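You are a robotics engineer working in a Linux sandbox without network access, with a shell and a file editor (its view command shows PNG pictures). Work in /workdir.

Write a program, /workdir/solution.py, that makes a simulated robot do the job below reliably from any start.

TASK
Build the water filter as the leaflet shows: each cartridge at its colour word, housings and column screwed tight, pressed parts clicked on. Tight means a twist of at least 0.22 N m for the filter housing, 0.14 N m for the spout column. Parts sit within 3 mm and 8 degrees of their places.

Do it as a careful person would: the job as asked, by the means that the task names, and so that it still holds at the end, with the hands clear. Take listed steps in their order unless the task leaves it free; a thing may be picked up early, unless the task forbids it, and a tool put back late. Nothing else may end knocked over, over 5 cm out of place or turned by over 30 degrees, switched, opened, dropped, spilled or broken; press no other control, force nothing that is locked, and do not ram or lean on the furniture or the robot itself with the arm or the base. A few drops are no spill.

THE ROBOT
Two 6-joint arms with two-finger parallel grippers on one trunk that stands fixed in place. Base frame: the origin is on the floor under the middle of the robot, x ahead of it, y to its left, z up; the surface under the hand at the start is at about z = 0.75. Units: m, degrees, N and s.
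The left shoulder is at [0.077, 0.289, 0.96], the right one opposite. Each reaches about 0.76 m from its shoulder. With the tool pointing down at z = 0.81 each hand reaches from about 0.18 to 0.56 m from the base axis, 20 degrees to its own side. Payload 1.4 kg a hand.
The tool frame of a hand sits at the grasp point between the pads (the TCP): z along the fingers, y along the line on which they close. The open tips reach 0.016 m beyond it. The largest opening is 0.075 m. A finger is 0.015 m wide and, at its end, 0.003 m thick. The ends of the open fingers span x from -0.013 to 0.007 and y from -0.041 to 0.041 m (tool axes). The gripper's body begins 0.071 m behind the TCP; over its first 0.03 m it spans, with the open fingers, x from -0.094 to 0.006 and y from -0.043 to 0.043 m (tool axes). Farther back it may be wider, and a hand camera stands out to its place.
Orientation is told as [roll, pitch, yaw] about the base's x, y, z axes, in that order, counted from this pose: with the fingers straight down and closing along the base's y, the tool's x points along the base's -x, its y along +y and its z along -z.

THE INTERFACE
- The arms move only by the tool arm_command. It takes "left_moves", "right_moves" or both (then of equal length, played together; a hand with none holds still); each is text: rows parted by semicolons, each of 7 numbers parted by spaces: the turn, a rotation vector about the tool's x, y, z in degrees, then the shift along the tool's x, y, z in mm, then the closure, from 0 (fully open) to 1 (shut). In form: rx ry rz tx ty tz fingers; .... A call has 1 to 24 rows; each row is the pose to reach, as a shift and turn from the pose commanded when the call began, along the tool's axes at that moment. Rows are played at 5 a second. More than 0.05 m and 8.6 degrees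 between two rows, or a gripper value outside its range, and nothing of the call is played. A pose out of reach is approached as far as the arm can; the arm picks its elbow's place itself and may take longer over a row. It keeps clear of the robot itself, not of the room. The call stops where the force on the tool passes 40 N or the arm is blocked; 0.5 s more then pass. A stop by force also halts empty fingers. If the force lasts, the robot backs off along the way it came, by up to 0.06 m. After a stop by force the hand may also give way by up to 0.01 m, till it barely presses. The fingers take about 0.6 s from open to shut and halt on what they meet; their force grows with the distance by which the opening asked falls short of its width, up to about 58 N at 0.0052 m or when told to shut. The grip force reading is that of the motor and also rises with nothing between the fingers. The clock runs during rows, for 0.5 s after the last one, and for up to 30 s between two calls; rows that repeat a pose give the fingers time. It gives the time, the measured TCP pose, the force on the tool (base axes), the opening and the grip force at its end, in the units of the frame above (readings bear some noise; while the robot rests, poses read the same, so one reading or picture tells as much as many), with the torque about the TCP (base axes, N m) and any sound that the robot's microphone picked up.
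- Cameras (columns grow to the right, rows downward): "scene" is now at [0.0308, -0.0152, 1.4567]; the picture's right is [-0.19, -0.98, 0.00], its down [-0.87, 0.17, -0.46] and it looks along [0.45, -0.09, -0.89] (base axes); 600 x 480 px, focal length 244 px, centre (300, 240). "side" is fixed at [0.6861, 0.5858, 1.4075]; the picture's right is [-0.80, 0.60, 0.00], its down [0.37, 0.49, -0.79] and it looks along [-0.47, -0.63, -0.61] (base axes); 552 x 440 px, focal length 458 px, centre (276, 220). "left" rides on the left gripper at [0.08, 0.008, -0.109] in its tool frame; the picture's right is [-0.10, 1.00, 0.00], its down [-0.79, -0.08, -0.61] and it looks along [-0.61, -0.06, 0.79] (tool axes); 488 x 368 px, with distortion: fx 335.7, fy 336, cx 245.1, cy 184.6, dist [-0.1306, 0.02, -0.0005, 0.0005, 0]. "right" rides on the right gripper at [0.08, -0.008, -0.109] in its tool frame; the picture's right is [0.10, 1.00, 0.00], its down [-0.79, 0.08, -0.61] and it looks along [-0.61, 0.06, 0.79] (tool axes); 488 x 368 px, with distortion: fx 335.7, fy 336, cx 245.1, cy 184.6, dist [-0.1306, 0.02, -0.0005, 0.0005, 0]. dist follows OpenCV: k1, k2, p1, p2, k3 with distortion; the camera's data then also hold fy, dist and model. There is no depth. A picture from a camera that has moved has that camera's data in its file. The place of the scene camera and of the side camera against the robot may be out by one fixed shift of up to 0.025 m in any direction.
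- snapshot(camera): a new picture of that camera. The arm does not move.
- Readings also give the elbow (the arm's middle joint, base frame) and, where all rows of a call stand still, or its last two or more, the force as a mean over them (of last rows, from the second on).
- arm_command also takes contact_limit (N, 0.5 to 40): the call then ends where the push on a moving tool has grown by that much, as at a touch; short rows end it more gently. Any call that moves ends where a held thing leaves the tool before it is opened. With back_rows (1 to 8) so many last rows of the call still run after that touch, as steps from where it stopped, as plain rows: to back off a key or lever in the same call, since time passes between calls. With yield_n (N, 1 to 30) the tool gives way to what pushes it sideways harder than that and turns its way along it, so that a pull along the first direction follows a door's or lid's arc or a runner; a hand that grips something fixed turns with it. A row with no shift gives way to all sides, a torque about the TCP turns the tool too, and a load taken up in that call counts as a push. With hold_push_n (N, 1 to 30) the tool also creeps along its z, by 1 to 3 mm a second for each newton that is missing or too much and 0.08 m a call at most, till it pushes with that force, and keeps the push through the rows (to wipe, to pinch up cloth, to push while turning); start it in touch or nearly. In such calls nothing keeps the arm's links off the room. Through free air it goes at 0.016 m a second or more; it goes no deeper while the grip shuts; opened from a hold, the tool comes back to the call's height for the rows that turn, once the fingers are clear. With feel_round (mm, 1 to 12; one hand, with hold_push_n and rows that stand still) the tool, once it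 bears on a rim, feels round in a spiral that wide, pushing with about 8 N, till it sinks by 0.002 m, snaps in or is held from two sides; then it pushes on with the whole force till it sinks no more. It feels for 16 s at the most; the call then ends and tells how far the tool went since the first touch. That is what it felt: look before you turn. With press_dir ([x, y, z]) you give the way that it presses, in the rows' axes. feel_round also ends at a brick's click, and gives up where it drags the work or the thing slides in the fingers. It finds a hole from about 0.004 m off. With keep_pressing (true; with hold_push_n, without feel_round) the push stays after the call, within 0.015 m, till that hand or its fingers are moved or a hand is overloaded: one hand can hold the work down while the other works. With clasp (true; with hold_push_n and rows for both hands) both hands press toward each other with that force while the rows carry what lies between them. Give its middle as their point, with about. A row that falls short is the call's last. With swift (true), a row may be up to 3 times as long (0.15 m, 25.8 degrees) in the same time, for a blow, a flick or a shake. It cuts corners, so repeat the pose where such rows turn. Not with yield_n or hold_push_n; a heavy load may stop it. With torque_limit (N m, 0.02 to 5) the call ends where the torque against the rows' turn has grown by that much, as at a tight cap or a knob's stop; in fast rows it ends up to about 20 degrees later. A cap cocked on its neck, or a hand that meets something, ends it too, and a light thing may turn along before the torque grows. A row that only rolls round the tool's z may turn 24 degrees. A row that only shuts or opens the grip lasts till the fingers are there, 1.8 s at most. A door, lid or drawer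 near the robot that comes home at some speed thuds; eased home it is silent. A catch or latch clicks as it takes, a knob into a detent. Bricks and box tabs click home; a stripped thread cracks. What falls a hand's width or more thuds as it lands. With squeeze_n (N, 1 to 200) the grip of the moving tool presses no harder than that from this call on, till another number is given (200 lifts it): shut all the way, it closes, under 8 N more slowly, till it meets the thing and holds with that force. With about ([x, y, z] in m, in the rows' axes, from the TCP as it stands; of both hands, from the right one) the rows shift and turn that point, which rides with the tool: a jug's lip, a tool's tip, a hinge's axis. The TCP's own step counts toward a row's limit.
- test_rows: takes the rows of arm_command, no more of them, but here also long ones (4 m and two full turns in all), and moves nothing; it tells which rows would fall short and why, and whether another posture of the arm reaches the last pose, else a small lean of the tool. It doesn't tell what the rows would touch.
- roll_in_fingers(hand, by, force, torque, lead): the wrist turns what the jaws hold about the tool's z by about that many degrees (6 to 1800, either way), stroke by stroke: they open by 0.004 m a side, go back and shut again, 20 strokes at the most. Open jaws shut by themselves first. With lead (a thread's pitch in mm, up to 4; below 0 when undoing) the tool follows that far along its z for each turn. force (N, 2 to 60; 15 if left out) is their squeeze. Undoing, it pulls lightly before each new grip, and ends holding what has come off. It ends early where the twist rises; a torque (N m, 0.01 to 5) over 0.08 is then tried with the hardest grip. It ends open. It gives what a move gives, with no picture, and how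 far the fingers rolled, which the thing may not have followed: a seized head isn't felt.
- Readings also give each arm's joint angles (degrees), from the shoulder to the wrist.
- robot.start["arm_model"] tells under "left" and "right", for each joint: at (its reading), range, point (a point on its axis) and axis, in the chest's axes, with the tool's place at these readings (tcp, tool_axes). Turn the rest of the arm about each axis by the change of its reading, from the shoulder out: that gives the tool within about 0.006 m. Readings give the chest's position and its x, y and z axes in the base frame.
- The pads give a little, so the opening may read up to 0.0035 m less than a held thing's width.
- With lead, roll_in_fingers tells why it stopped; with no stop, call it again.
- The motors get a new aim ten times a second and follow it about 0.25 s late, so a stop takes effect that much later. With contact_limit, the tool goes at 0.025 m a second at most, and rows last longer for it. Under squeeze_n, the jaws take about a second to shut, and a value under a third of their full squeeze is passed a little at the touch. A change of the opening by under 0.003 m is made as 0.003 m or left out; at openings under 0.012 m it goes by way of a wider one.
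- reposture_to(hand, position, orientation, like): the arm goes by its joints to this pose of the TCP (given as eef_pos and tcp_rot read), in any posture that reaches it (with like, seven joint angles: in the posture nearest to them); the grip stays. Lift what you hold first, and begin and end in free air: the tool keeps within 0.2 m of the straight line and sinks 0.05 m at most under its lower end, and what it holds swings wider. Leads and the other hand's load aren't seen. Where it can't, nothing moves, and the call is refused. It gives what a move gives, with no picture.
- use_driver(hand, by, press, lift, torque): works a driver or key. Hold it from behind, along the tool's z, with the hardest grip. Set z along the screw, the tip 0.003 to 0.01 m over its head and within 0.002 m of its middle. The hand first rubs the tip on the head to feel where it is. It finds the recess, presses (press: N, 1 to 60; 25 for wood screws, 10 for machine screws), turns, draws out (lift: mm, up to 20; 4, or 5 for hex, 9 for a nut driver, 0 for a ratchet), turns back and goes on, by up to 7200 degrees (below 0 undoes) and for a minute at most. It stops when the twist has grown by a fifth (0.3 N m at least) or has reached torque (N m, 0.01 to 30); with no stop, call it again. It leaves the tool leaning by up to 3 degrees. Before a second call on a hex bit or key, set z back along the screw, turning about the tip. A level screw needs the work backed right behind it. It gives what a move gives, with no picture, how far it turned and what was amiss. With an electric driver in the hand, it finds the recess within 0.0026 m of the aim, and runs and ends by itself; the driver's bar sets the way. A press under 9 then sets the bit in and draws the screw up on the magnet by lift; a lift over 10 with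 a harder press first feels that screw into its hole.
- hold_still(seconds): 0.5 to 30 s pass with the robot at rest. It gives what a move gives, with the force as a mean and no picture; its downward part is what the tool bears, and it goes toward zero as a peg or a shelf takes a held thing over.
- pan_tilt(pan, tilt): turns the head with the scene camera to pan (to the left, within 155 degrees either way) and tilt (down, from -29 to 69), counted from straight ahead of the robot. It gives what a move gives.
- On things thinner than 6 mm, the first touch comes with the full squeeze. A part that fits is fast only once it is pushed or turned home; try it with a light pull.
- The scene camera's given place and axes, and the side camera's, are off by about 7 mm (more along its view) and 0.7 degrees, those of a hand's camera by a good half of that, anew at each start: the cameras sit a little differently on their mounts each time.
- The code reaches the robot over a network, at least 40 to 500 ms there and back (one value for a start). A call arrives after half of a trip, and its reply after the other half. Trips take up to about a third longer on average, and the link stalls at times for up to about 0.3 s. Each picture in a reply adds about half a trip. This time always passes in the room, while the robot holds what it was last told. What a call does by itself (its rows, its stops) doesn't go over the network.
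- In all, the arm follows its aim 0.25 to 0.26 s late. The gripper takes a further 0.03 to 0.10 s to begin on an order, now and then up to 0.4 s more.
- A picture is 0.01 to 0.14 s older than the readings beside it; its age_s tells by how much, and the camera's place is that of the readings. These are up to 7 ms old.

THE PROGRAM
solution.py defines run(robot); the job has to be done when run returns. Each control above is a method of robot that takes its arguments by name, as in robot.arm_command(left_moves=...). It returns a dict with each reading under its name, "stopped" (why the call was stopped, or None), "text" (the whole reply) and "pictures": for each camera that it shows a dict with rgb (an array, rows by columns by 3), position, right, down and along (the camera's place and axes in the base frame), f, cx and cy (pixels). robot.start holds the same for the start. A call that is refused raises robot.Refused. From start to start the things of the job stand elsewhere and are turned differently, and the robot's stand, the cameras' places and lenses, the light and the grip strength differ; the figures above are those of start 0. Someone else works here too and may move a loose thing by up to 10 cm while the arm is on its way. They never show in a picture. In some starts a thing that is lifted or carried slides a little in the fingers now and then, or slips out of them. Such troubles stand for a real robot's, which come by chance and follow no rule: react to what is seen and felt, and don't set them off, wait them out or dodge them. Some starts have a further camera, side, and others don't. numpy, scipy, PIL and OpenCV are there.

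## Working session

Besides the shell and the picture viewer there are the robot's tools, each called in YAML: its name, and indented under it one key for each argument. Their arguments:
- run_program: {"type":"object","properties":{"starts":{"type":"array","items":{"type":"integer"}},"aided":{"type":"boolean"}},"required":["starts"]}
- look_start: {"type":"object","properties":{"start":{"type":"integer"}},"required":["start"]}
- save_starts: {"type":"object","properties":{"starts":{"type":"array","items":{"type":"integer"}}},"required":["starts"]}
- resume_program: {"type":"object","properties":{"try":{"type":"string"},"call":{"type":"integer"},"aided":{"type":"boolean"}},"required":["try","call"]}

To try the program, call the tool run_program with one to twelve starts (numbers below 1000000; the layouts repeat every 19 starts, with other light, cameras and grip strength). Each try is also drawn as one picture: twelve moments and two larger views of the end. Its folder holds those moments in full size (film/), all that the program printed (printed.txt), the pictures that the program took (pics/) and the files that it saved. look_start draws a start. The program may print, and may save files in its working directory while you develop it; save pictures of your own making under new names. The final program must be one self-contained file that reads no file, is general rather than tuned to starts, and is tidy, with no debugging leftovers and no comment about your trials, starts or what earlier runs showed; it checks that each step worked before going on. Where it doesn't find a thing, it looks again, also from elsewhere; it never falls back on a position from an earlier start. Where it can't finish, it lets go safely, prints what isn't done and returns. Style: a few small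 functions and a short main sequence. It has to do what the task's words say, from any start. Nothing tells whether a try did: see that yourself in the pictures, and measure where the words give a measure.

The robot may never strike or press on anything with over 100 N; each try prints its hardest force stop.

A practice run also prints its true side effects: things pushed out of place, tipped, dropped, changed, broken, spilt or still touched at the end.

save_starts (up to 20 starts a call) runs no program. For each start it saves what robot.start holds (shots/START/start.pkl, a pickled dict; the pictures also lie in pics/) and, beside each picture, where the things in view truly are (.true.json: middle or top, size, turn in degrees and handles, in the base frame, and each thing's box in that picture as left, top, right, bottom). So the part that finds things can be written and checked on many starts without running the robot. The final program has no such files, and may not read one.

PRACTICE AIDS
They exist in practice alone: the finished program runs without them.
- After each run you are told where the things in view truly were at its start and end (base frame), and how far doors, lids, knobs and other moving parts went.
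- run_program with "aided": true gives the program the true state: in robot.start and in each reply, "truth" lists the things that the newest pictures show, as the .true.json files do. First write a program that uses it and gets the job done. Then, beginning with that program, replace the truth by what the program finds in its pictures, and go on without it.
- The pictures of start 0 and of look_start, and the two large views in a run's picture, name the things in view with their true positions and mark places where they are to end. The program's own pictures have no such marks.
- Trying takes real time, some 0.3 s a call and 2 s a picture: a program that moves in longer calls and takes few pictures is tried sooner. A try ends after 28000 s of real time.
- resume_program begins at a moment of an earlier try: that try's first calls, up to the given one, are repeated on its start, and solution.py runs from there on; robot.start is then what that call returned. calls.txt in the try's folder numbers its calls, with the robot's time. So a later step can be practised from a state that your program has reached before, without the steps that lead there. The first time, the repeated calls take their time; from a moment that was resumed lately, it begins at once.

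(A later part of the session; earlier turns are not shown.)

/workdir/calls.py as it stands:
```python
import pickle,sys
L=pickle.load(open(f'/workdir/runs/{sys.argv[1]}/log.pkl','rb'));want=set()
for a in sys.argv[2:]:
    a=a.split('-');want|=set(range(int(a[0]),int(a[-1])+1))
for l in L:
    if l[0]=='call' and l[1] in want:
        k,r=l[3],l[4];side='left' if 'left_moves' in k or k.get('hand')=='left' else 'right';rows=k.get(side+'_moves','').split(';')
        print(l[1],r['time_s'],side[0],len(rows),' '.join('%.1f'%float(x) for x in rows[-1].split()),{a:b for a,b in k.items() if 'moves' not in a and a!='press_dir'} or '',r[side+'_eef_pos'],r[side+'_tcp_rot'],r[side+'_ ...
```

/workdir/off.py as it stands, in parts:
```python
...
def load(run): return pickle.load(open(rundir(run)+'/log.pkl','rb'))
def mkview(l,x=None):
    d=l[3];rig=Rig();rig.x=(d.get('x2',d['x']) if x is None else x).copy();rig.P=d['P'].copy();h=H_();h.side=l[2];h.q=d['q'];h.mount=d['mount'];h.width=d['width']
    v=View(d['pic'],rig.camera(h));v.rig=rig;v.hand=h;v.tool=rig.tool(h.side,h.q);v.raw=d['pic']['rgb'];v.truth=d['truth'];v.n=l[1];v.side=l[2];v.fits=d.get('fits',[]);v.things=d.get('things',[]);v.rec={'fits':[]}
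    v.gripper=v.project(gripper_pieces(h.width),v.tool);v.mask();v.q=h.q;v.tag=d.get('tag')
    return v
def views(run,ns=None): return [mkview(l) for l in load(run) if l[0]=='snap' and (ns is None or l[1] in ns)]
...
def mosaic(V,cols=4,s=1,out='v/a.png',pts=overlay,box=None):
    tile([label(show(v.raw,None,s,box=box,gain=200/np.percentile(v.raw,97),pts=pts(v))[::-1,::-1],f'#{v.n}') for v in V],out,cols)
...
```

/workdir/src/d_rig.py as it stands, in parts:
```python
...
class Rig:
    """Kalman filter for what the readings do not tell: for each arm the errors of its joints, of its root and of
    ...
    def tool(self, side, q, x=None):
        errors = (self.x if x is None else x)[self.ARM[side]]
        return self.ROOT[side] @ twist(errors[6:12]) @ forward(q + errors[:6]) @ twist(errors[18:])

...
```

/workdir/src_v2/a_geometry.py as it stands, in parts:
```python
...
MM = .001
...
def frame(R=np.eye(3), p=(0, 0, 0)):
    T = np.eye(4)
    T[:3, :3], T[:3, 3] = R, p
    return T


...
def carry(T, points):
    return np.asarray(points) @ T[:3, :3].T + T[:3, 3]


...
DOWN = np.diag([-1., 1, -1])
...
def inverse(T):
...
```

View /workdir/v/a.png

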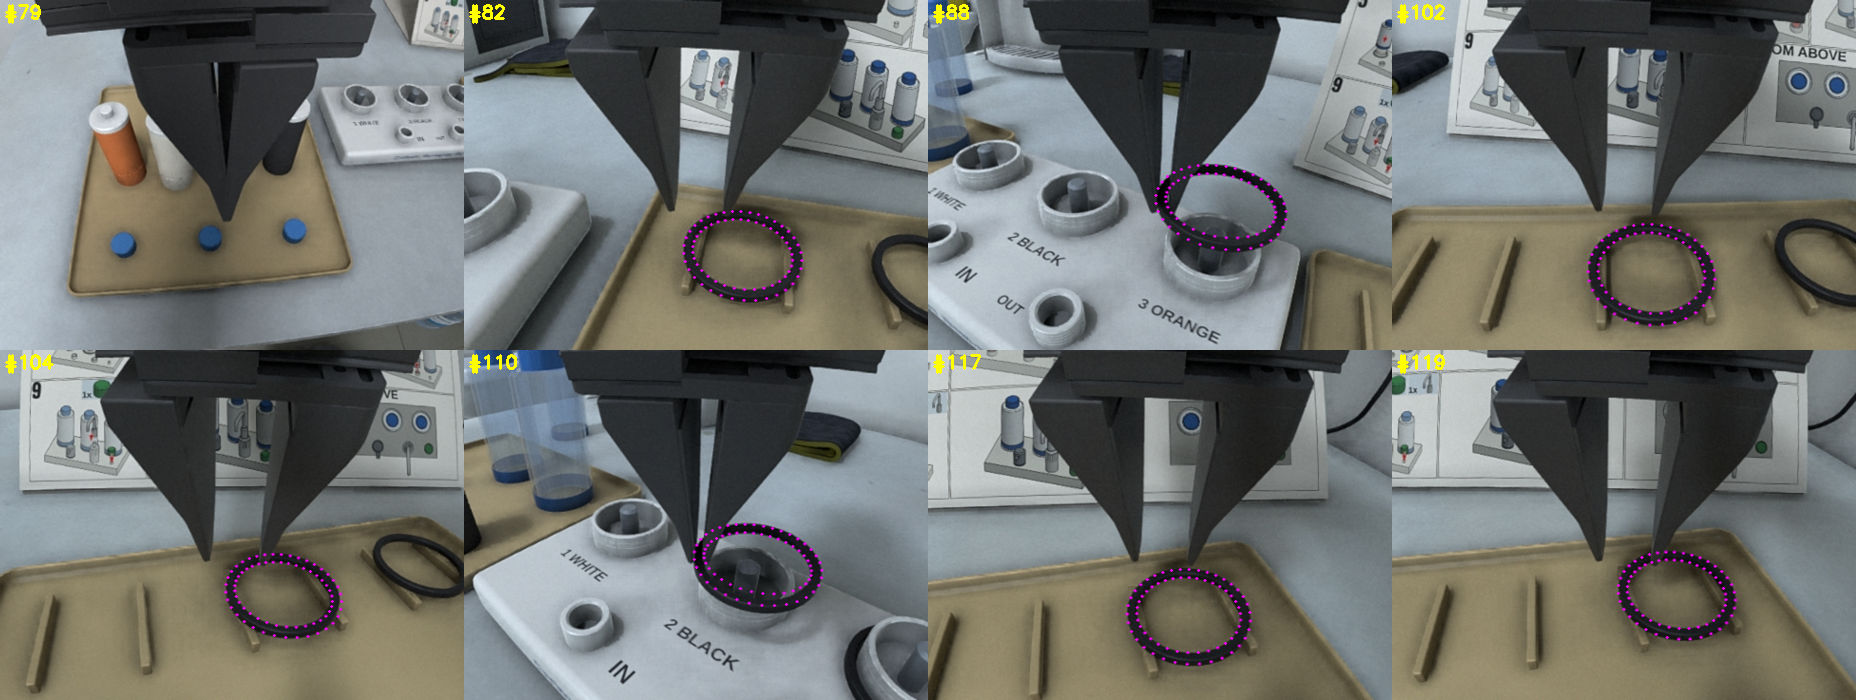

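```bash
cd /workdir && python3 calls.py 024_start61 83-87 94-101; python3 - <<'E'
from off import *
for s in (58,61,65,66,68):
  print(s)
  last=None
  for v in views('024_start%d'%s):
    t=[(t['centre'],t['tilt']) for t in v.truth if 'limiter' in t['name']]
    if t and t!=last: print('  ',v.n,t);last=t
V=views('024_start61',{82,102})+views('024_start66',{81})+views('024_start58',{178,190})
mosaic(V,3,2,'v/a.png',box=(90,0,400,200),pts=lambda v:[])
E
```

```text
83 185.2 r 3 0.5 1.3 -0.3 15.7 2.9 14.2 0.7  [0.4969, -0.222, 0.7834] [0.5, -18.3, 9.2] [-1.3, -0.6, 1.2] 0.021 0.0 
84 186.8 r 4 -0.1 -0.7 0.1 0.1 1.4 9.2 0.7  [0.4992, -0.2201, 0.7737] [0.6, -19.0, 9.0] [-0.8, -0.6, 0.5] 0.021 0.0 
85 189.8 r 7 -0.0 0.0 0.0 0.0 -0.0 -0.0 1.0 {'squeeze_n': 8} [0.4996, -0.2219, 0.7737] [0.1, -19.1, 8.4] [-0.1, -0.6, 2.6] 0.005 7.0 
86 191.7 r 5 -0.0 -1.8 0.0 -19.8 0.2 -35.4 1.0  [0.4971, -0.2215, 0.7891] [0.2, -18.3, 8.4] [-0.5, 0.0, -3.1] 0.005 7.2 
87 195.0 r 12 -6.0 1.3 -15.3 21.2 124.8 -24.7 1.0  [0.4604, -0.1008, 0.8293] [0.6, -20.0, 24.7] [0.4, 1.2, 0.9] 0.0048 6.3 
94 208.2 r 15 -14.5 12.8 -65.6 -11.0 -37.0 20.4 0.7  [0.4967, -0.1229, 0.8371] [0.1, -11.9, 92.1] [-3.3, -0.4, -0.6] 0.0217 0.0 
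95 211.6 r 13 -0.6 -0.1 0.1 9.0 2.5 40.7 0.7  [0.4966, -0.1222, 0.8009] [0.4, -11.9, 92.1] [-1.3, -0.2, 1.5] 0.0217 0.0 
96 218.8 r 7 -0.0 0.0 -0.0 0.0 -0.0 -0.0 1.0 {'squeeze_n': 10} [0.4966, -0.1232, 0.8003] [0.3, -11.8, 93.4] [0.5, 0.7, 2.3] 0.0076 13.5 
97 220.6 r 5 1.7 -0.6 -0.4 -7.7 -4.9 -25.9 1.0  [0.4967, -0.1245, 0.8017] [0.4, -11.8, 93.3] [-1.9, -0.9, -5.1] 0.0076 13.6 
98 222.0 r 2 0.0 -0.0 0.0 -0.0 0.0 -0.0 0.7  [0.4983, -0.1235, 0.8061] [0.3, -12.1, 93.2] [0.4, 0.7, -0.4] 0.0216 0.1 
99 224.0 r 6 -0.0 -0.1 0.1 -11.1 1.8 -29.0 0.7  [0.4964, -0.1214, 0.8382] [0.7, -12.2, 92.3] [0.9, 0.8, -1.2] 0.0216 0.0 
101 230.1 r 22 25.3 -5.3 92.0 203.9 1.8 10.6 0.7  [0.5089, -0.3118, 0.8003] [1.6, -20.2, -3.3] [-1.5, 0.2, 1.0] 0.0216 0.1 
58
   2 [([0.486, -0.336, 0.764], 0)]
   90 [([0.486, -0.335, 0.764], 0)]
   196 [([0.481, -0.331, 0.764], 0)]
61
   2 [([0.4, -0.235, 0.764], 0)]
   88 [([0.28, -0.226, 0.76], 90)]
   125 [([0.28, -0.225, 0.76], 90)]
65
   3 [([0.45, -0.285, 0.764], 0)]
   131 [([0.449, -0.284, 0.764], 0)]
66
   3 [([0.45, -0.185, 0.764], 0)]
68
   3 [([0.3, -0.235, 0.764], 0)]
   87 [([0.297, -0.234, 0.764], 0)]
   110 [([0.298, -0.235, 0.764], 0)]
```

View /workdir/v/a.png

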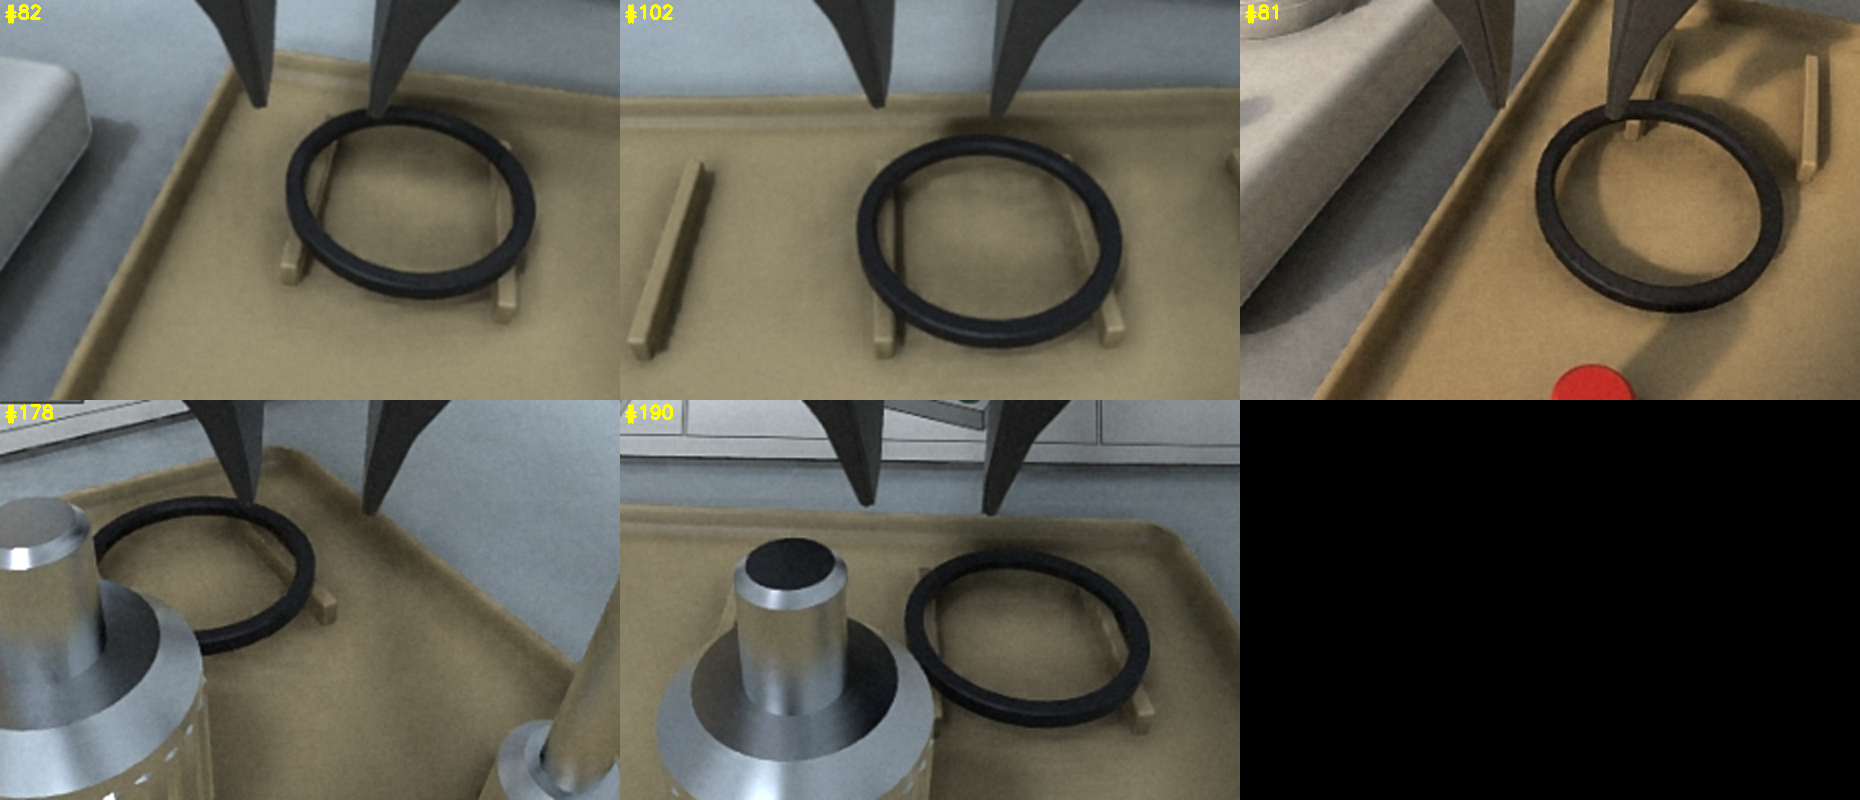

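```bash
cd /workdir && cat > t12.py <<'E'
from off import *
for run in sorted(glob.glob('runs/02[2-9]_*/log.pkl')):
    run=run.split('/')[1];L=[l for l in load(run) if l[0] in('call','snap')];out=[]
    for i,l in enumerate(L):
        if l[0]=='call' and l[3].get('squeeze_n')==8 and L[i+1][0]=='call':
            s='left' if 'left_moves' in l[3] else 'right';a,b=l[4],L[i+1][4]
            sn=[x for x in L[:i] if x[0]=='snap'][-1];v=mkview(sn);T=v.fits[-1][2]
            G=v.rig.tool(s,inverse(inv(Rig.ROOT[s])@frame(Rotation.from_euler('xyz',a[s+'_tcp_rot'],degrees=True).as_matrix()@DOWN,a[s+'_eef_pos'])))
            tip=carry(G,np.array([(6.5,0,16),(-6,0,16)])*MM)[:,2].min()
            tr=min((t for t in v.truth if 'seal' in t['name']),key=lambda t:norm(np.array(t['centre'][:2])-T[:2,3]))
            nx=[x for x in L[i:] if x[0]=='snap'][0][3]['fits']
            out.append('w%.1f rose %.0f F%.0f tip %.1f (fit %.1f true %.0f t%d y%.0f)'%(a[s+'_width']*1000,(b[s+'_eef_pos'][2]-a[s+'_eef_pos'][2])*1000,b[s+'_ft_force'][2],tip*1000,T[2,3]*1000,tr['centre'][2]*1000-2,tr['tilt'],a[s+'_tcp_rot'][2]))
    print(run,*out,sep='\n   ')
E
python3 t12.py
```

```text
022_start4
   w5.1 rose 16 F-4 tip 756.7 (fit 761.5 true 761 t0 y8)
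   w3.2 rose 26 F-1 tip 760.5 (fit 762.1 true 761 t0 y-1)
   w4.5 rose 22 F-2 tip 759.3 (fit 762.2 true 761 t0 y-12)
023_start38
   w3.6 rose 27 F-1 tip 755.8 (fit 759.2 true 758 t8 y5)
023_start42
   w5.1 rose 16 F-4 tip 756.6 (fit 761.4 true 761 t0 y8)
   w4.3 rose 24 F-0 tip 773.7 (fit 771.8 true 771 t11 y-19)
   w4.6 rose 24 F-1 tip 768.2 (fit 766.5 true 767 t6 y-11)
023_start45
   w2.9 rose 25 F-1 tip 763.7 (fit 762.0 true 760 t12 y-7)
023_start47
024_start58
   w4.4 rose 23 F-1 tip 758.3 (fit 761.5 true 761 t0 y-2)
   w3.7 rose 21 F-2 tip 748.4 (fit 750.6 true 750 t0 y28)
   w4.1 rose 24 F0 tip 778.5 (fit 779.9 true 780 t0 y32)
   w11.9 rose 1 F-1 tip 756.4 (fit 762.3 true 761 t0 y-34)
   w4.4 rose 8 F-4 tip 758.3 (fit 762.2 true 761 t0 y-5)
024_start61
   w5.0 rose 15 F-3 tip 756.8 (fit 761.1 true 761 t0 y8)
   w3.2 rose 25 F-0 tip 759.3 (fit 763.5 true 761 t0 y-16)
   w3.3 rose 24 F-0 tip 760.3 (fit 761.9 true 761 t0 y-11)
024_start65
   w0.0 rose 0 F-1 tip 770.4 (fit 762.9 true 762 t1 y1)
   w3.7 rose 26 F-0 tip 761.5 (fit 764.3 true 762 t1 y-14)
   w4.8 rose 13 F-4 tip 756.8 (fit 760.2 true 761 t0 y-8)
   w8.2 rose 0 F-0 tip 753.1 (fit 758.2 true 758 t8 y-16)
   w3.1 rose 24 F-1 tip 759.6 (fit 758.3 true 758 t8 y-31)
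024_start66
   w3.4 rose 26 F-1 tip 758.3 (fit 759.3 true 758 t8 y12)
   w4.6 rose 23 F-1 tip 754.2 (fit 759.6 true 761 t0 y1)
   w4.2 rose 23 F-1 tip 757.8 (fit 761.8 true 762 t1 y-10)
024_start68
   w4.9 rose 19 F-1 tip 757.5 (fit 761.0 true 762 t1 y11)
   w4.7 rose 27 F-1 tip 757.5 (fit 760.9 true 761 t0 y-4)
   w4.4 rose 25 F-0 tip 759.6 (fit 762.2 true 762 t1 y-16)
```

```bash
cd /workdir && for s in 65 66 68; do echo == $s; sed -n '/step 0 column/,$p' runs/024_start$s/dev.txt | grep "stopped\|MISHAP\|static\|True \[.*\] \[\|VAR most\|push\|peck\|plan \|held\|thread\|reach\|ROUTE\|put down\|NOT" | cut -c1-135 | head -60; done
```

```text
== 65
  plan column [ 468. -358.  754.] 0.2 right direct p20 y-8 p20 y37 level 34
    #195 fit column held q 0.36 seen 0.80 [ 0.3 -3.2 -0. ] [-0.7 -0.2  1.4] z 802.8
     peck tries 2 miss [-0.1 -0.8] depth 5.2
    thread height 5.9 lift 0.7
    stroke False 0..44 turned 1067 True [-0.1, -0.03, -0.12] [ 1.3  0.5 -0.5] 
    stroke True 44..46 turned 1069 True [0.04, 0.14, -0.12] [1.1 0.6 0.3] 
    VAR most 0.4
      static 0 0.0 -0.09 [-2.0, -1.1, 0.3]  None None
      static 2 0.9 0.2 [-3.5, -1.8, 0.8]  None None
      static 4 2.5 0.26 [1.6, 0.5, -1.3]  None None
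      static 6 4.5 0.26 [-0.1, -1.0, 0.7]  None None
      static 9 7.2 0.28 [-2.3, -0.4, 1.3]  None None
      static 12 10.2 0.28 [-1.8, 0.4, 2.2]  None None
      static 16 12.8 0.47 [2.3, 1.3, 1.1]  None None
  plan knob [ 372. -418.  754.] 0.5 right direct p20 y-6 p20 y15 level 5
    #256 fit knob held q 0.49 seen 0.62 [-0.3  0.5 -0. ] [-1.2 -0.4  0.5] z 804.2
     peck tries 2 miss [-1.  -0.1] depth 7.6
    push 3 [0, 0] 1.6  [1.1, 0.5, 8.7] [-0.02, 0.05, 0.0]
    push 9 [0, 0] 1.4  [-0.5, -0.7, 12.0] [0.02, 0.02, 0.02]
    push 14 [0, 0] 0.6  [-0.4, -0.5, 18.5] [0.0, -0.06, -0.01]
    push 20 [0, 0] -1.0 snap [-1.6, 0.1, 23.8] [0.09, -0.06, -0.01]
  plan spout [ 478. -485.  754.] 0.2 right direct p20 y0 p20 y4 level 46
    #277 fit spout held q 0.47 seen 0.67 [ 0.1 -0.1  0.1] [-1.7 -0.1  1.3] z 868.0
     peck tries 1 miss [-0.9 -0.3] depth 0.9
     peck tries 1 miss [ 0.5 -0.7] depth 7.8
    push 3 [0, 0] -2.3 snap [1.0, 0.5, 5.5] [-0.12, 0.2, -0.01]
== 66
  plan column [ 459. -274.  754.] 0.2 right direct p20 y4 p20 y48 level 34
    #164 fit column held q 0.41 seen 0.81 [-0.5 -0.2  0. ] [ 0.4  0.  -0.2] z 802.7
     peck tries 2 miss [-0.7 -0.6] depth 0.8
     peck tries 1 miss [0.5 0.4] depth 6.7
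    thread height 4.2 lift 1.5
    stroke False 0..47 turned 1070 True [0.05, 0.03, -0.13] [-1.4  0.4 -2.8] 
    stroke True 47..55 turned 1078 True [0.01, 0.08, -0.08] [-1.   0.6  0.9] 
    VAR most 0.9
      static 0 0.1 -0.01 [-1.3, -1.6, 0.4]  None None
      static 2 0.7 0.18 [-0.7, -0.9, 1.8]  None None
      static 4 2.1 0.25 [2.9, 0.7, 1.1]  None None
      static 6 4.0 0.21 [1.5, -0.1, 0.1]  None None
      static 9 7.3 0.25 [0.9, 0.5, 4.4]  None None
      static 12 8.1 0.58 [1.6, -0.7, 3.4]  None None
      static 16 13.1 0.43 [1.8, -0.1, 2.7]  None None
      static 20 16.7 0.49 [0.5, -0.4, 2.9]  None None
      static 25 20.0 0.72 [0.0, -0.4, 1.3]  None None
      static 30 24.2 0.9 [0.5, -0.5, 1.4]  None None
      static 36 31.5 0.66 [2.9, 0.7, 0.2]  None None
      static 42 39.0 0.44 [-0.6, -1.0, -1.1]  None None
      static 50 44.6 0.82 [-1.8, -2.7, -0.3]  None None
  plan knob [ 360. -328.  754.] 0.3 right direct p27 y-5 p27 y42 level 5
    #234 fit knob held q 0.37 seen 0.63 [-0.1  0.3 -0. ] [-1.  -1.   0.1] z 801.4
     peck tries 2 miss [-0.3  0.2] depth -0.4
     peck tries 1 miss [-0.2  0.9] depth -2.3
     peck tries 1 miss [ 0.8 -0.6] depth 6.7
    push 3 [0, 0] 1.1  [0.1, 0.3, 6.2] [-0.02, 0.07, 0.01]
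    push 9 [0, 0] 0.0  [0.3, -0.1, 11.2] [0.02, 0.08, 0.02]
    push 14 [0, 0] -1.4  [0.1, -0.5, 17.4] [0.0, 0.01, 0.02]
    push 20 [0, 0] -5.1 snap [0.6, -0.7, 21.6] [0.05, -0.01, -0.03]
  plan spout [ 462. -400.  754.] 0.3 right direct p20 y0 p20 y0 level 46
    #261 fit spout held q 0.46 seen 0.67 [ 0.1  0.4 -0.2] [ 0.   0.1 -0.4] z 859.6
    #263 fit spout held q 0.57 seen 0.67 [-0.1  0.7  0. ] [0.1 0.3 0.5] z 870.1
     peck tries 2 miss [0.4 0.3] depth 7.4
    push 3 [0, 0] -1.3  [1.1, 1.5, 4.3] [-0.04, 0.0, -0.01]
    push 7 [0, 0] -2.4  [1.7, 1.6, 9.9] [0.0, 0.08, 0.03]
    push 10 [0, 0] -4.3 snap [0.2, -1.2, 12.0] [-0.13, 0.14, 0.0]
== 68
  plan column [ 279. -302.  754.] 0.2 right direct p20 y0 p20 y58 level 34
    #165 fit column held q 0.33 seen 0.82 [-0.4 -1.1 -0. ] [0.6 0.9 0.1] z 802.9
     peck tries 1 miss [0.4 0.2] depth 6.8
    thread height 4.5 lift 1.1
    stroke False 0..45 turned 1066 True [-0.04, 0.01, -0.12] [ 0.7 -0.9  0.5] 
    stroke True 45..60 turned 1082 True [-0.04, -0.03, -0.11] [-2.   2.1 -0.6] 
    VAR most 0.9
      static 0 0.1 -0.04 [-0.1, 1.7, -2.3]  None None
      static 2 0.7 0.19 [0.5, 1.2, -3.4]  None None
      static 4 1.3 0.47 [0.5, 0.5, -2.9]  None None
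      static 6 2.9 0.5 [0.3, 0.2, -4.0]  None None
      static 9 5.9 0.52 [1.4, 0.2, -3.0]  None None
      static 12 8.7 0.53 [0.2, -0.1, -5.1]  None None
      static 16 13.4 0.43 [0.4, -0.4, -4.6]  None None
      static 20 18.0 0.33 [1.4, -0.5, -5.0]  None None
      static 25 21.8 0.54 [0.2, 0.5, -5.3]  None None
      static 30 25.2 0.84 [3.0, 0.8, -1.0]  None None
      static 36 31.6 0.75 [0.6, -0.3, -3.8]  None None
      static 42 38.8 0.5 [0.3, -0.3, 0.4]  None None
      static 50 46.0 0.69 [2.6, 1.9, -0.9]  None None
  plan knob [ 195. -376.  754.] 0.7 right direct p10 y1 p10 y79 level 5
  NOT THERE
  plan knob [ 191. -372.  754.] 0.7 right direct p10 y1 p10 y79 level 5
  NOT THERE
  plan knob [ 190. -374.  754.] 0.8 right direct p10 y15 p10 y79 level 5
  NOT THERE
  plan knob [ 192. -352.  754.] 5.3 right direct p-10 y-7 p-10 y-26 level 5
  NOT THERE
  plan knob [ 180. -386.  754.] 1.9 right direct p0 y25 p0 y-41 level 5
  NOT THERE
   #466 1071s   {'right hand out of reach, approached as far as the arm can': "row 11 (row 11: the arm would meet the robot's body; sho
```

```bash
cd /workdir && sed -n '/step 0 knob/,$p' runs/024_start68/dev.txt | cut -c1-150 | head -24; grep "found [kse]" runs/024_start68/dev.txt | head -8; python3 - <<'E'
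from off import *
V=[v for v in views('024_start68') if any(f[0]=='knob' for f in v.fits)]
mosaic(V[:4],4,.95,'v/a.png')
E
```

```text
MARK 222 t=531 step 0 knob cpu 102
  plan knob [ 195. -376.  754.] 0.7 right direct p10 y1 p10 y79 level 5
    #224 fit knob  q 0.01 seen 1.00 [-0.  0.  0.] [-0.3 -0.7 -0.3] z 753.4
  NOT THERE
  found knob 0.19 [ 191. -372.  754.] 0
  plan knob [ 191. -372.  754.] 0.7 right direct p10 y1 p10 y79 level 5
    #230 fit knob  q 0.01 seen 1.00 [ 0.  0. -0.] [-4.5  3.3 -0.1] z 753.6
  NOT THERE
  MISSING knob 0.13 [ 192.5 -373.5  753.7]
  found knob 0.14 [ 190. -374.  754.] 0
  plan knob [ 190. -374.  754.] 0.8 right direct p10 y15 p10 y79 level 5
    #288 fit knob  q 0.01 seen 1.00 [-0. -0. -0.] [-14.7  -4.1   0.4] z 754.1
  NOT THERE
  MISSING knob 0.08 [ 191.  -378.   753.7]
  found knob 0.13 [ 192. -352.  754.] 0
  plan knob [ 192. -352.  754.] 5.3 right direct p-10 y-7 p-10 y-26 level 5
    #348 fit knob  q 0.12 seen 0.91 [-0. -0. -0.] [ -3.6 -17.5   0.1] z 753.8
  NOT THERE
  MISSING knob 0.10 [ 182.  -384.   753.7]
  MISSING knob 0.09 [ 189.5 -373.5  753.7]
  found knob 0.11 [ 180. -386.  754.] 0
  plan knob [ 180. -386.  754.] 1.9 right direct p0 y25 p0 y-41 level 5
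    #463 fit knob  q 0.07 seen 1.00 [-0. -0. -0.] [10.  10.3  1. ] z 754.7
  NOT THERE
  found knob 0.42 [ 195. -376.  754.] 0
  found seal 0.52 [ 390. -344.  759.] 0
  found seal 0.52 [ 424. -428.  759.] 0
  found seal 0.48 [ 412. -250.  759.] 0
  found elbow 0.43 [ 204. -304.  754.] 180
  found strainer 0.40 [ 190. -236.  754.] 0
  found spout 0.43 [ 294. -448.  754.] 174
  found knob 0.19 [ 191. -372.  754.] 0
```

View /workdir/v/a.png

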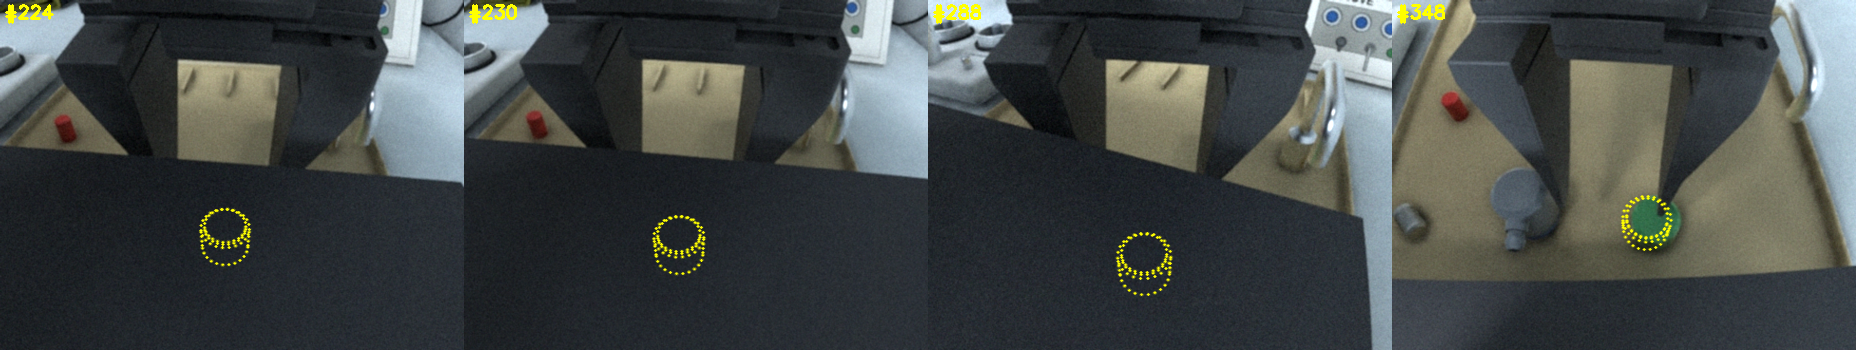

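```bash
cd /workdir && ls && wc -l src/*.py && cat b.sh && cat src/a_*.py src/d_*.py
```

```text
__pycache__
b.sh
ba.pkl
ba.py
ba2.pkl
ba2.py
blob.py
calls.py
cm.pkl
core0.py
cov.py
cov2.py
cov3.py
dev.py
ed.py
em.py
em2.py
em3.py
exp.py
fi.py
fr.py
fs.py
k2.py
kfit.py
kin.py
lay.py
mkwords.py
mos.py
off.py
old
p2.py
p3.py
pics
prof.py
reach.py
runs
sf.py
shots
solution.py
src
src_v1
src_v2
st.py
start0
t1.py
t10.py
t11.py
t12.py
t2.py
t3.py
t4.py
t5.py
t6.py
t7.py
t8.py
t9.py
tri.py
v
vis.py
x1.py
   136 src/a_geometry.py
    26 src/b_words.py
     1 src/blob.py
   168 src/c_view.py
   140 src/d_rig.py
    69 src/dev.py
   211 src/e_hand.py
   123 src/f_shapes.py
   101 src/g_find.py
   253 src/h_bench.py
   137 src/i_plan.py
   370 src/j_skills.py
    43 src/k_job.py
  1778 total
#!/bin/bash
cd /workdir; cat src/[a-z]_*.py src/dev.py "$@" > solution.py; python3 -m py_compile solution.py
"""Builds the three-stage water filter with both arms, guided by the hand cameras."""
import base64
import contextlib
import copy
import functools
import itertools
import zlib
from collections import namedtuple

import cv2
import numpy as np
from numpy import radians as rad
from numpy.linalg import inv, norm
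from scipy.spatial.transform import Rotation

MM = .001
UP = np.array([0., 0, 1])
TABLE = .75


# ---------------------------------------------------------------- frames and kinematics

def turn(axis, angle):
    """Rotation matrix about a coordinate axis."""
    i, j = (axis + 1) % 3, (axis + 2) % 3
    R = np.eye(3)
    R[i, i] = R[j, j] = np.cos(angle)
    R[j, i], R[i, j] = np.sin(angle), -np.sin(angle)
    return R


def frame(R=np.eye(3), p=(0, 0, 0)):
    T = np.eye(4)
    T[:3, :3], T[:3, 3] = R, p
    return T


def flat(x, y, z, yaw=0):
    """An upright frame."""
    return frame(turn(2, yaw), (x, y, z))


def raised(T, height):
    return frame(p=UP * height) @ T


def heading(T):
    return np.arctan2(T[1, 0], T[0, 0])


def twist(x):
    return frame(cv2.Rodrigues(np.array(x[:3], float))[0], x[3:6])


def untwist(T):
    return np.r_[Rotation.from_matrix(T[:3, :3]).as_rotvec(), T[:3, 3]]


def carry(T, points):
    return np.asarray(points) @ T[:3, :3].T + T[:3, 3]


def unit(v):
    return v / (norm(v, axis=-1, keepdims=True) + 1e-12)


def spread(degrees, millimetres, height=0):
    """Covariance of a twist from the scatter of its turn, about a point at this height, and of its shift."""
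    scatter = np.diag(np.r_[rad(degrees) * np.ones(3), np.multiply(millimetres, MM) * np.ones(3)])
    scatter[3:, :3] = np.cross(UP * height, scatter[:3, :3]).T
    return scatter @ scatter.T


DOWN = np.diag([-1., 1, -1])
UPPER_ARM, FOREARM, WRIST, PALM = .264, np.array([.245, 0, .06]), .074, np.array([.044, 0, .1663])
LOW, HIGH = rad([-140, -85, -62, -85, -84, -114]), rad([140, 115, 82, 85, 84, 114])


def tool(point, pitch=0, yaw=0):
    """Tool pose with the fingers leaning forward from straight down by pitch, toward the heading yaw (degrees)."""
    return frame(turn(2, rad(yaw)) @ turn(1, -rad(pitch)) @ DOWN, point)


def forward(q):
    """Tool pose, seen from the arm's first joint."""
    swing = turn(2, q[0])
    wrist = swing @ turn(1, q[1] + q[2] + q[3])
    R = wrist @ turn(2, q[4]) @ turn(0, q[5]) @ turn(1, np.pi / 2)
    arm = [.02, 0, 0] + turn(1, q[1])[:, 2] * UPPER_ARM + turn(1, q[1] + q[2]) @ FOREARM
    return frame(R, swing @ arm + wrist[:, 0] * WRIST + R @ PALM)


def inverse(T):
    w = T[:3, 3] - T[:3, :3] @ PALM
    swing = np.arctan2(w[1], w[0])
    z = turn(2, -swing) @ T[:3, 2]
    pitch, yaw = np.arctan2(-z[2], z[0]), np.arcsin(z[1])
    out, up, fore = norm(w[:2]) - .02 - WRIST * np.cos(pitch), w[2] + WRIST * np.sin(pitch), norm(FOREARM)
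    bend = np.arccos(np.clip((out ** 2 + up ** 2 - UPPER_ARM ** 2 - fore ** 2) / (2 * UPPER_ARM * fore), -1, 1))
    shoulder = np.arctan2(out, up) - np.arctan2(fore * np.sin(bend), UPPER_ARM + fore * np.cos(bend))
    elbow = bend - np.arctan2(FOREARM[0], FOREARM[2])
    roll = (turn(2, swing) @ turn(1, pitch) @ turn(2, yaw)).T @ T[:3, :3] @ turn(1, -np.pi / 2)
    return np.array([swing, shoulder, elbow, pitch - shoulder - elbow, yaw, np.arctan2(roll[2, 1], roll[1, 1])])


# ---------------------------------------------------------------- clearance

def block(a, b, radius, extra=0):
    """An obstacle: all that lies within the radius of the line from a to b, seen from above, up to the line's top."""
    return [*a[:2], *b[:2], radius, max(a[2], b[2]) + extra]


def clearance(T, balls, blocks):
    """The least gap between balls (x, y, z, radius), given in the frame T, and these obstacles."""
    points, blocks = carry(T, balls[:, :3])[:, None], np.asarray(blocks)
    offset, line = points[..., :2] - blocks[:, :2], blocks[:, 2:4] - blocks[:, :2]
    offset = offset - line * np.clip((offset * line).sum(2) / ((line ** 2).sum(1) + 1e-9), 0, 1)[..., None]
    aside, above = np.sqrt((offset ** 2).sum(2)) - blocks[:, 4], points[..., 2] - blocks[:, 5]
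    gaps = np.where((aside > 0) & (above > 0), np.sqrt(aside ** 2 + above ** 2), np.maximum(aside, above))
    return (gaps - balls[:, 3:]).min()


@functools.cache
def gripper_balls(width):
    """Balls in the tool frame that fill the fingers, the gripper's body, the wrist and the camera."""
    balls = []
    for z in 14.5, 8, 0, -8, -17, -28, -40, -52, -62:
        near, far, r = (np.interp(-z, (-16, 17, 52, 62), row) for row in ((6.5, 9, 12, 12), (-6, -29, -54, -85), (1.5, 3, 9.5, 9.5)))
        balls += [(x, side * (width / MM / 2 + r), z, r) for x in np.linspace(near - r, far + r, 3) for side in (-1, 1)]
    balls += [(x, side * (width / MM / 2 + 8), -61, 9) for x in (-57, -88) for side in (-1, 1)]
    balls += [(x, y, z, 14) for x in (-82, -43, -6) for y in (-34, -12, 12, 34) for z in (-79, -110)]
    balls += [(-44, 0, z, 38) for z in (-140, -175, -210)] + [(x, 0, -120, 8) for x in (20, 40, 60)]
    return np.array(balls + [(90, y, -121, 18) for y in (-8, 8)]) * MM


TRUNK = [block((0, -.43, .853), (0, .43, .853), .16)] + [block((.06, y, 1), (.06, y, 1), .062) for y in (-.3, .3)]

# ---------------------------------------------------------------- calibration

BRIGHTER = unit(np.ones(3))


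def finger_outline():
    """The silhouette of the open fingers in the tool frame."""
    lines = []
    for side in (-1, 1):
        outer = [(7.4 - .08 * z, side * (37.5 + thick), z) for z, thick in ((10, 3), (4, 3.5), (-3, 4.2), (-10, 4.9))]
        inner = [(x, side * 37.5, z) for x, z in ((-10, 8.5), (-15, 2.5), (-21, -5.5), (-26, -13))]
        for line, out in ((outer, side), (inner, -side)):
            lines.append((np.array(line) * MM, unit(np.gradient(line, axis=0)), np.tile([0, out, 0], (4, 1))))
        tip = [(6.3, side * y, 13.7) for y in (38.8, 39, 39.2)]
        lines.append((np.array(tip) * MM, np.tile([0, 1, 0], (3, 1)), np.tile([1, 0, 1], (3, 1))))
    return join([(*line, np.tile(BRIGHTER, (len(line[0]), 1))) for line in lines])


def gripper_pieces(width):
    """Corners, in the tool frame, of the convex pieces of the gripper that its camera sees."""
    def ring(side, z, near, far, thick):
        return [(x, side * (width / MM / 2 + y), z) for x in (near, far) for y in (0, thick)]

    rings = (14, 6.5, -6, 3), (-17, 9, -29, 6), (-52, 12, -54, 19), (-64, 12, -60, 21)
    pieces = [ring(side, *a) + ring(side, *b) for side in (-1, 1) for a, b in zip(rings, rings[1:])]
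    pieces.append([(x, y, z) for x in (10, -60) for y in (-75, 75) for z in (-61, -75)])
    return np.array(pieces) * MM


def collar(hole):
    """The height and the inner and outer radius of the collar round a socket or a port."""
    return np.array((14, 20, 23) if hole[1] > 0 else (11.2, 6.9, 10.5)) * MM


RIMS = join([circle(hole + UP * collar(hole)[0], radius, cue, 36 if radius > 15 * MM else 18)
             for hole in HOLES for radius, cue in zip(collar(hole)[1:], (BRIGHTER, -BRIGHTER))])


class Rig:
    """Kalman filter for what the readings do not tell: for each arm the errors of its joints, of its root and of
    its camera's mount and a little play, and the place of the filter's base."""

    ARM = {'left': slice(0, 24), 'right': slice(24, 48)}
    ROOT = {'left': flat(.06, .3, .96), 'right': flat(.06, -.3, .96)}
    PLAY = np.diag(spread(.12, .45))

    def __init__(self):
        self.forget()

    def forget(self):
        arm = np.r_[rad([1, 1.2, 1.2, 2, 2, 2]) ** 2, np.diag(spread(.6, 5)), np.diag(spread(.5, (4, 3, 5))), self.PLAY]
        self.x = np.zeros(51)
        self.P = np.diag(np.r_[arm, arm, .01, .01, .1])
        self.found = False

    def tool(self, side, q, x=None):
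        errors = (self.x if x is None else x)[self.ARM[side]]
        return self.ROOT[side] @ twist(errors[6:12]) @ forward(q + errors[:6]) @ twist(errors[18:])

    def joints(self, side, T):
        errors = self.x[self.ARM[side]]
        return inverse(inv(self.ROOT[side] @ twist(errors[6:12])) @ T @ inv(twist(errors[18:]))) - errors[:6]

    def mount(self, hand, x=None):
        return hand.mount @ twist((self.x if x is None else x)[self.ARM[hand.side]][12:18])

    def camera(self, hand, x=None):
        return self.tool(hand.side, hand.q, x) @ self.mount(hand, x)

    def base(self, x=None):
        x, y, yaw = (self.x if x is None else x)[48:]
        return flat(x, y, TABLE, yaw)

    def loosen_base(self, millimetres, degrees):
        self.P[48:, 48:] += np.diag(np.diag(spread(degrees, millimetres))[[3, 4, 2]])

    def pin_base(self):
        """Takes the base's place as it is now known for the one that everything else is measured from."""
        self.P -= self.P[:, 48:] @ inv(self.P[48:, 48:]) @ self.P[48:]

    def observe(self, view, sight, match, reaches, accept, guess=None):
        """Updates the state from a thing whose pose in the camera's frame is sight(state)."""
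        x = self.x
        for reaches in reaches, reaches[-1:]:
            seen = sight(x)
            H = np.array([untwist(inv(seen) @ sight(x + d * 1e-6)) / 1e-6 for d in np.eye(len(x))]).T
            expected, doubt = view.pose @ seen @ twist(H @ (self.x - x)), H @ self.P @ H.T
            change, left, misses = adjust(view, expected, doubt, match, reaches, guess)
            if not accept(misses) or change @ inv(doubt) @ change > 50:
                return False
            gain = self.P @ H.T @ inv(doubt)
            x, guess = self.x + gain @ change, expected @ twist(change)
        self.x, self.P = x, self.P - gain @ (doubt - left) @ gain.T
        return True

    def see_fingers(self, hand, view):
        outline = finger_outline()
        return self.observe(view, lambda x: inv(self.mount(hand, x)),
                            lambda T, reach: edge_matches(view, outline, T, reach), (16, 8, 4, 2),
                            lambda misses: (abs(misses) < 1.5).sum() >= len(outline[0]) - 1)

    def see_base(self, view, reaches=(8, 4, 2), guess=None):
        """Fits the base by its labels and its collars. True if it was seen well."""
        hand, labels = view.hand, []
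        play = slice(self.ARM[hand.side].stop - 6, self.ARM[hand.side].stop)
        self.x[play] = self.P[play] = self.P[:, play] = 0
        self.P[play, play] = np.diag(self.PLAY)

        def match(T, reach):
            labels[:] = read_labels(view, T, (reach + 1) * MM)
            found = [([place, place], [pixel, pixel], np.eye(2), [3, 3]) for place, pixel in labels]
            if reach < 6 or not found:
                found.append(edge_matches(view, RIMS, T, reach))
            return tuple(np.concatenate(column) for column in zip(*found))

        def accept(misses):
            close = abs(misses) < .7
            return (all(abs(misses[:2 * len(labels)]) < 1.5) and len(labels) + close.sum() / 25 > 2
                    and (labels or guess is None and close.mean() > .6))

        done = self.observe(view, lambda x: inv(self.camera(hand, x)) @ self.base(x), match, reaches, accept, guess)
        view.pose = self.camera(hand)
        self.found |= done
        return done

    def find_base(self, view):
        """Seeks the base in a picture whose tilt is in doubt. True if it was found; else also gives the likeliest place."""
        pose, known, best = view.pose, self.found, (0, None)
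        headings = np.degrees(self.x[50]) + np.arange(-10, 11, 5) if known else range(0, 360, 5)
        for tilt in (0, 3, -3, 6, -6, 9, -9)[:7 if known else 3]:
            view.pose = tilted = pose @ frame(turn(0, rad(tilt)))
            score, base = seek_base(view, headings)
            view.pose, best = pose, max(best, (score, base), key=lambda found: found[0])
            if not known:
                self.x[48:] = *base[:2, 3], heading(base)
            if score > 1.3 and self.see_base(view, (12, 5, 3, 2), pose @ inv(tilted) @ base):
                return True, self.base()
        return False, best[1]
```

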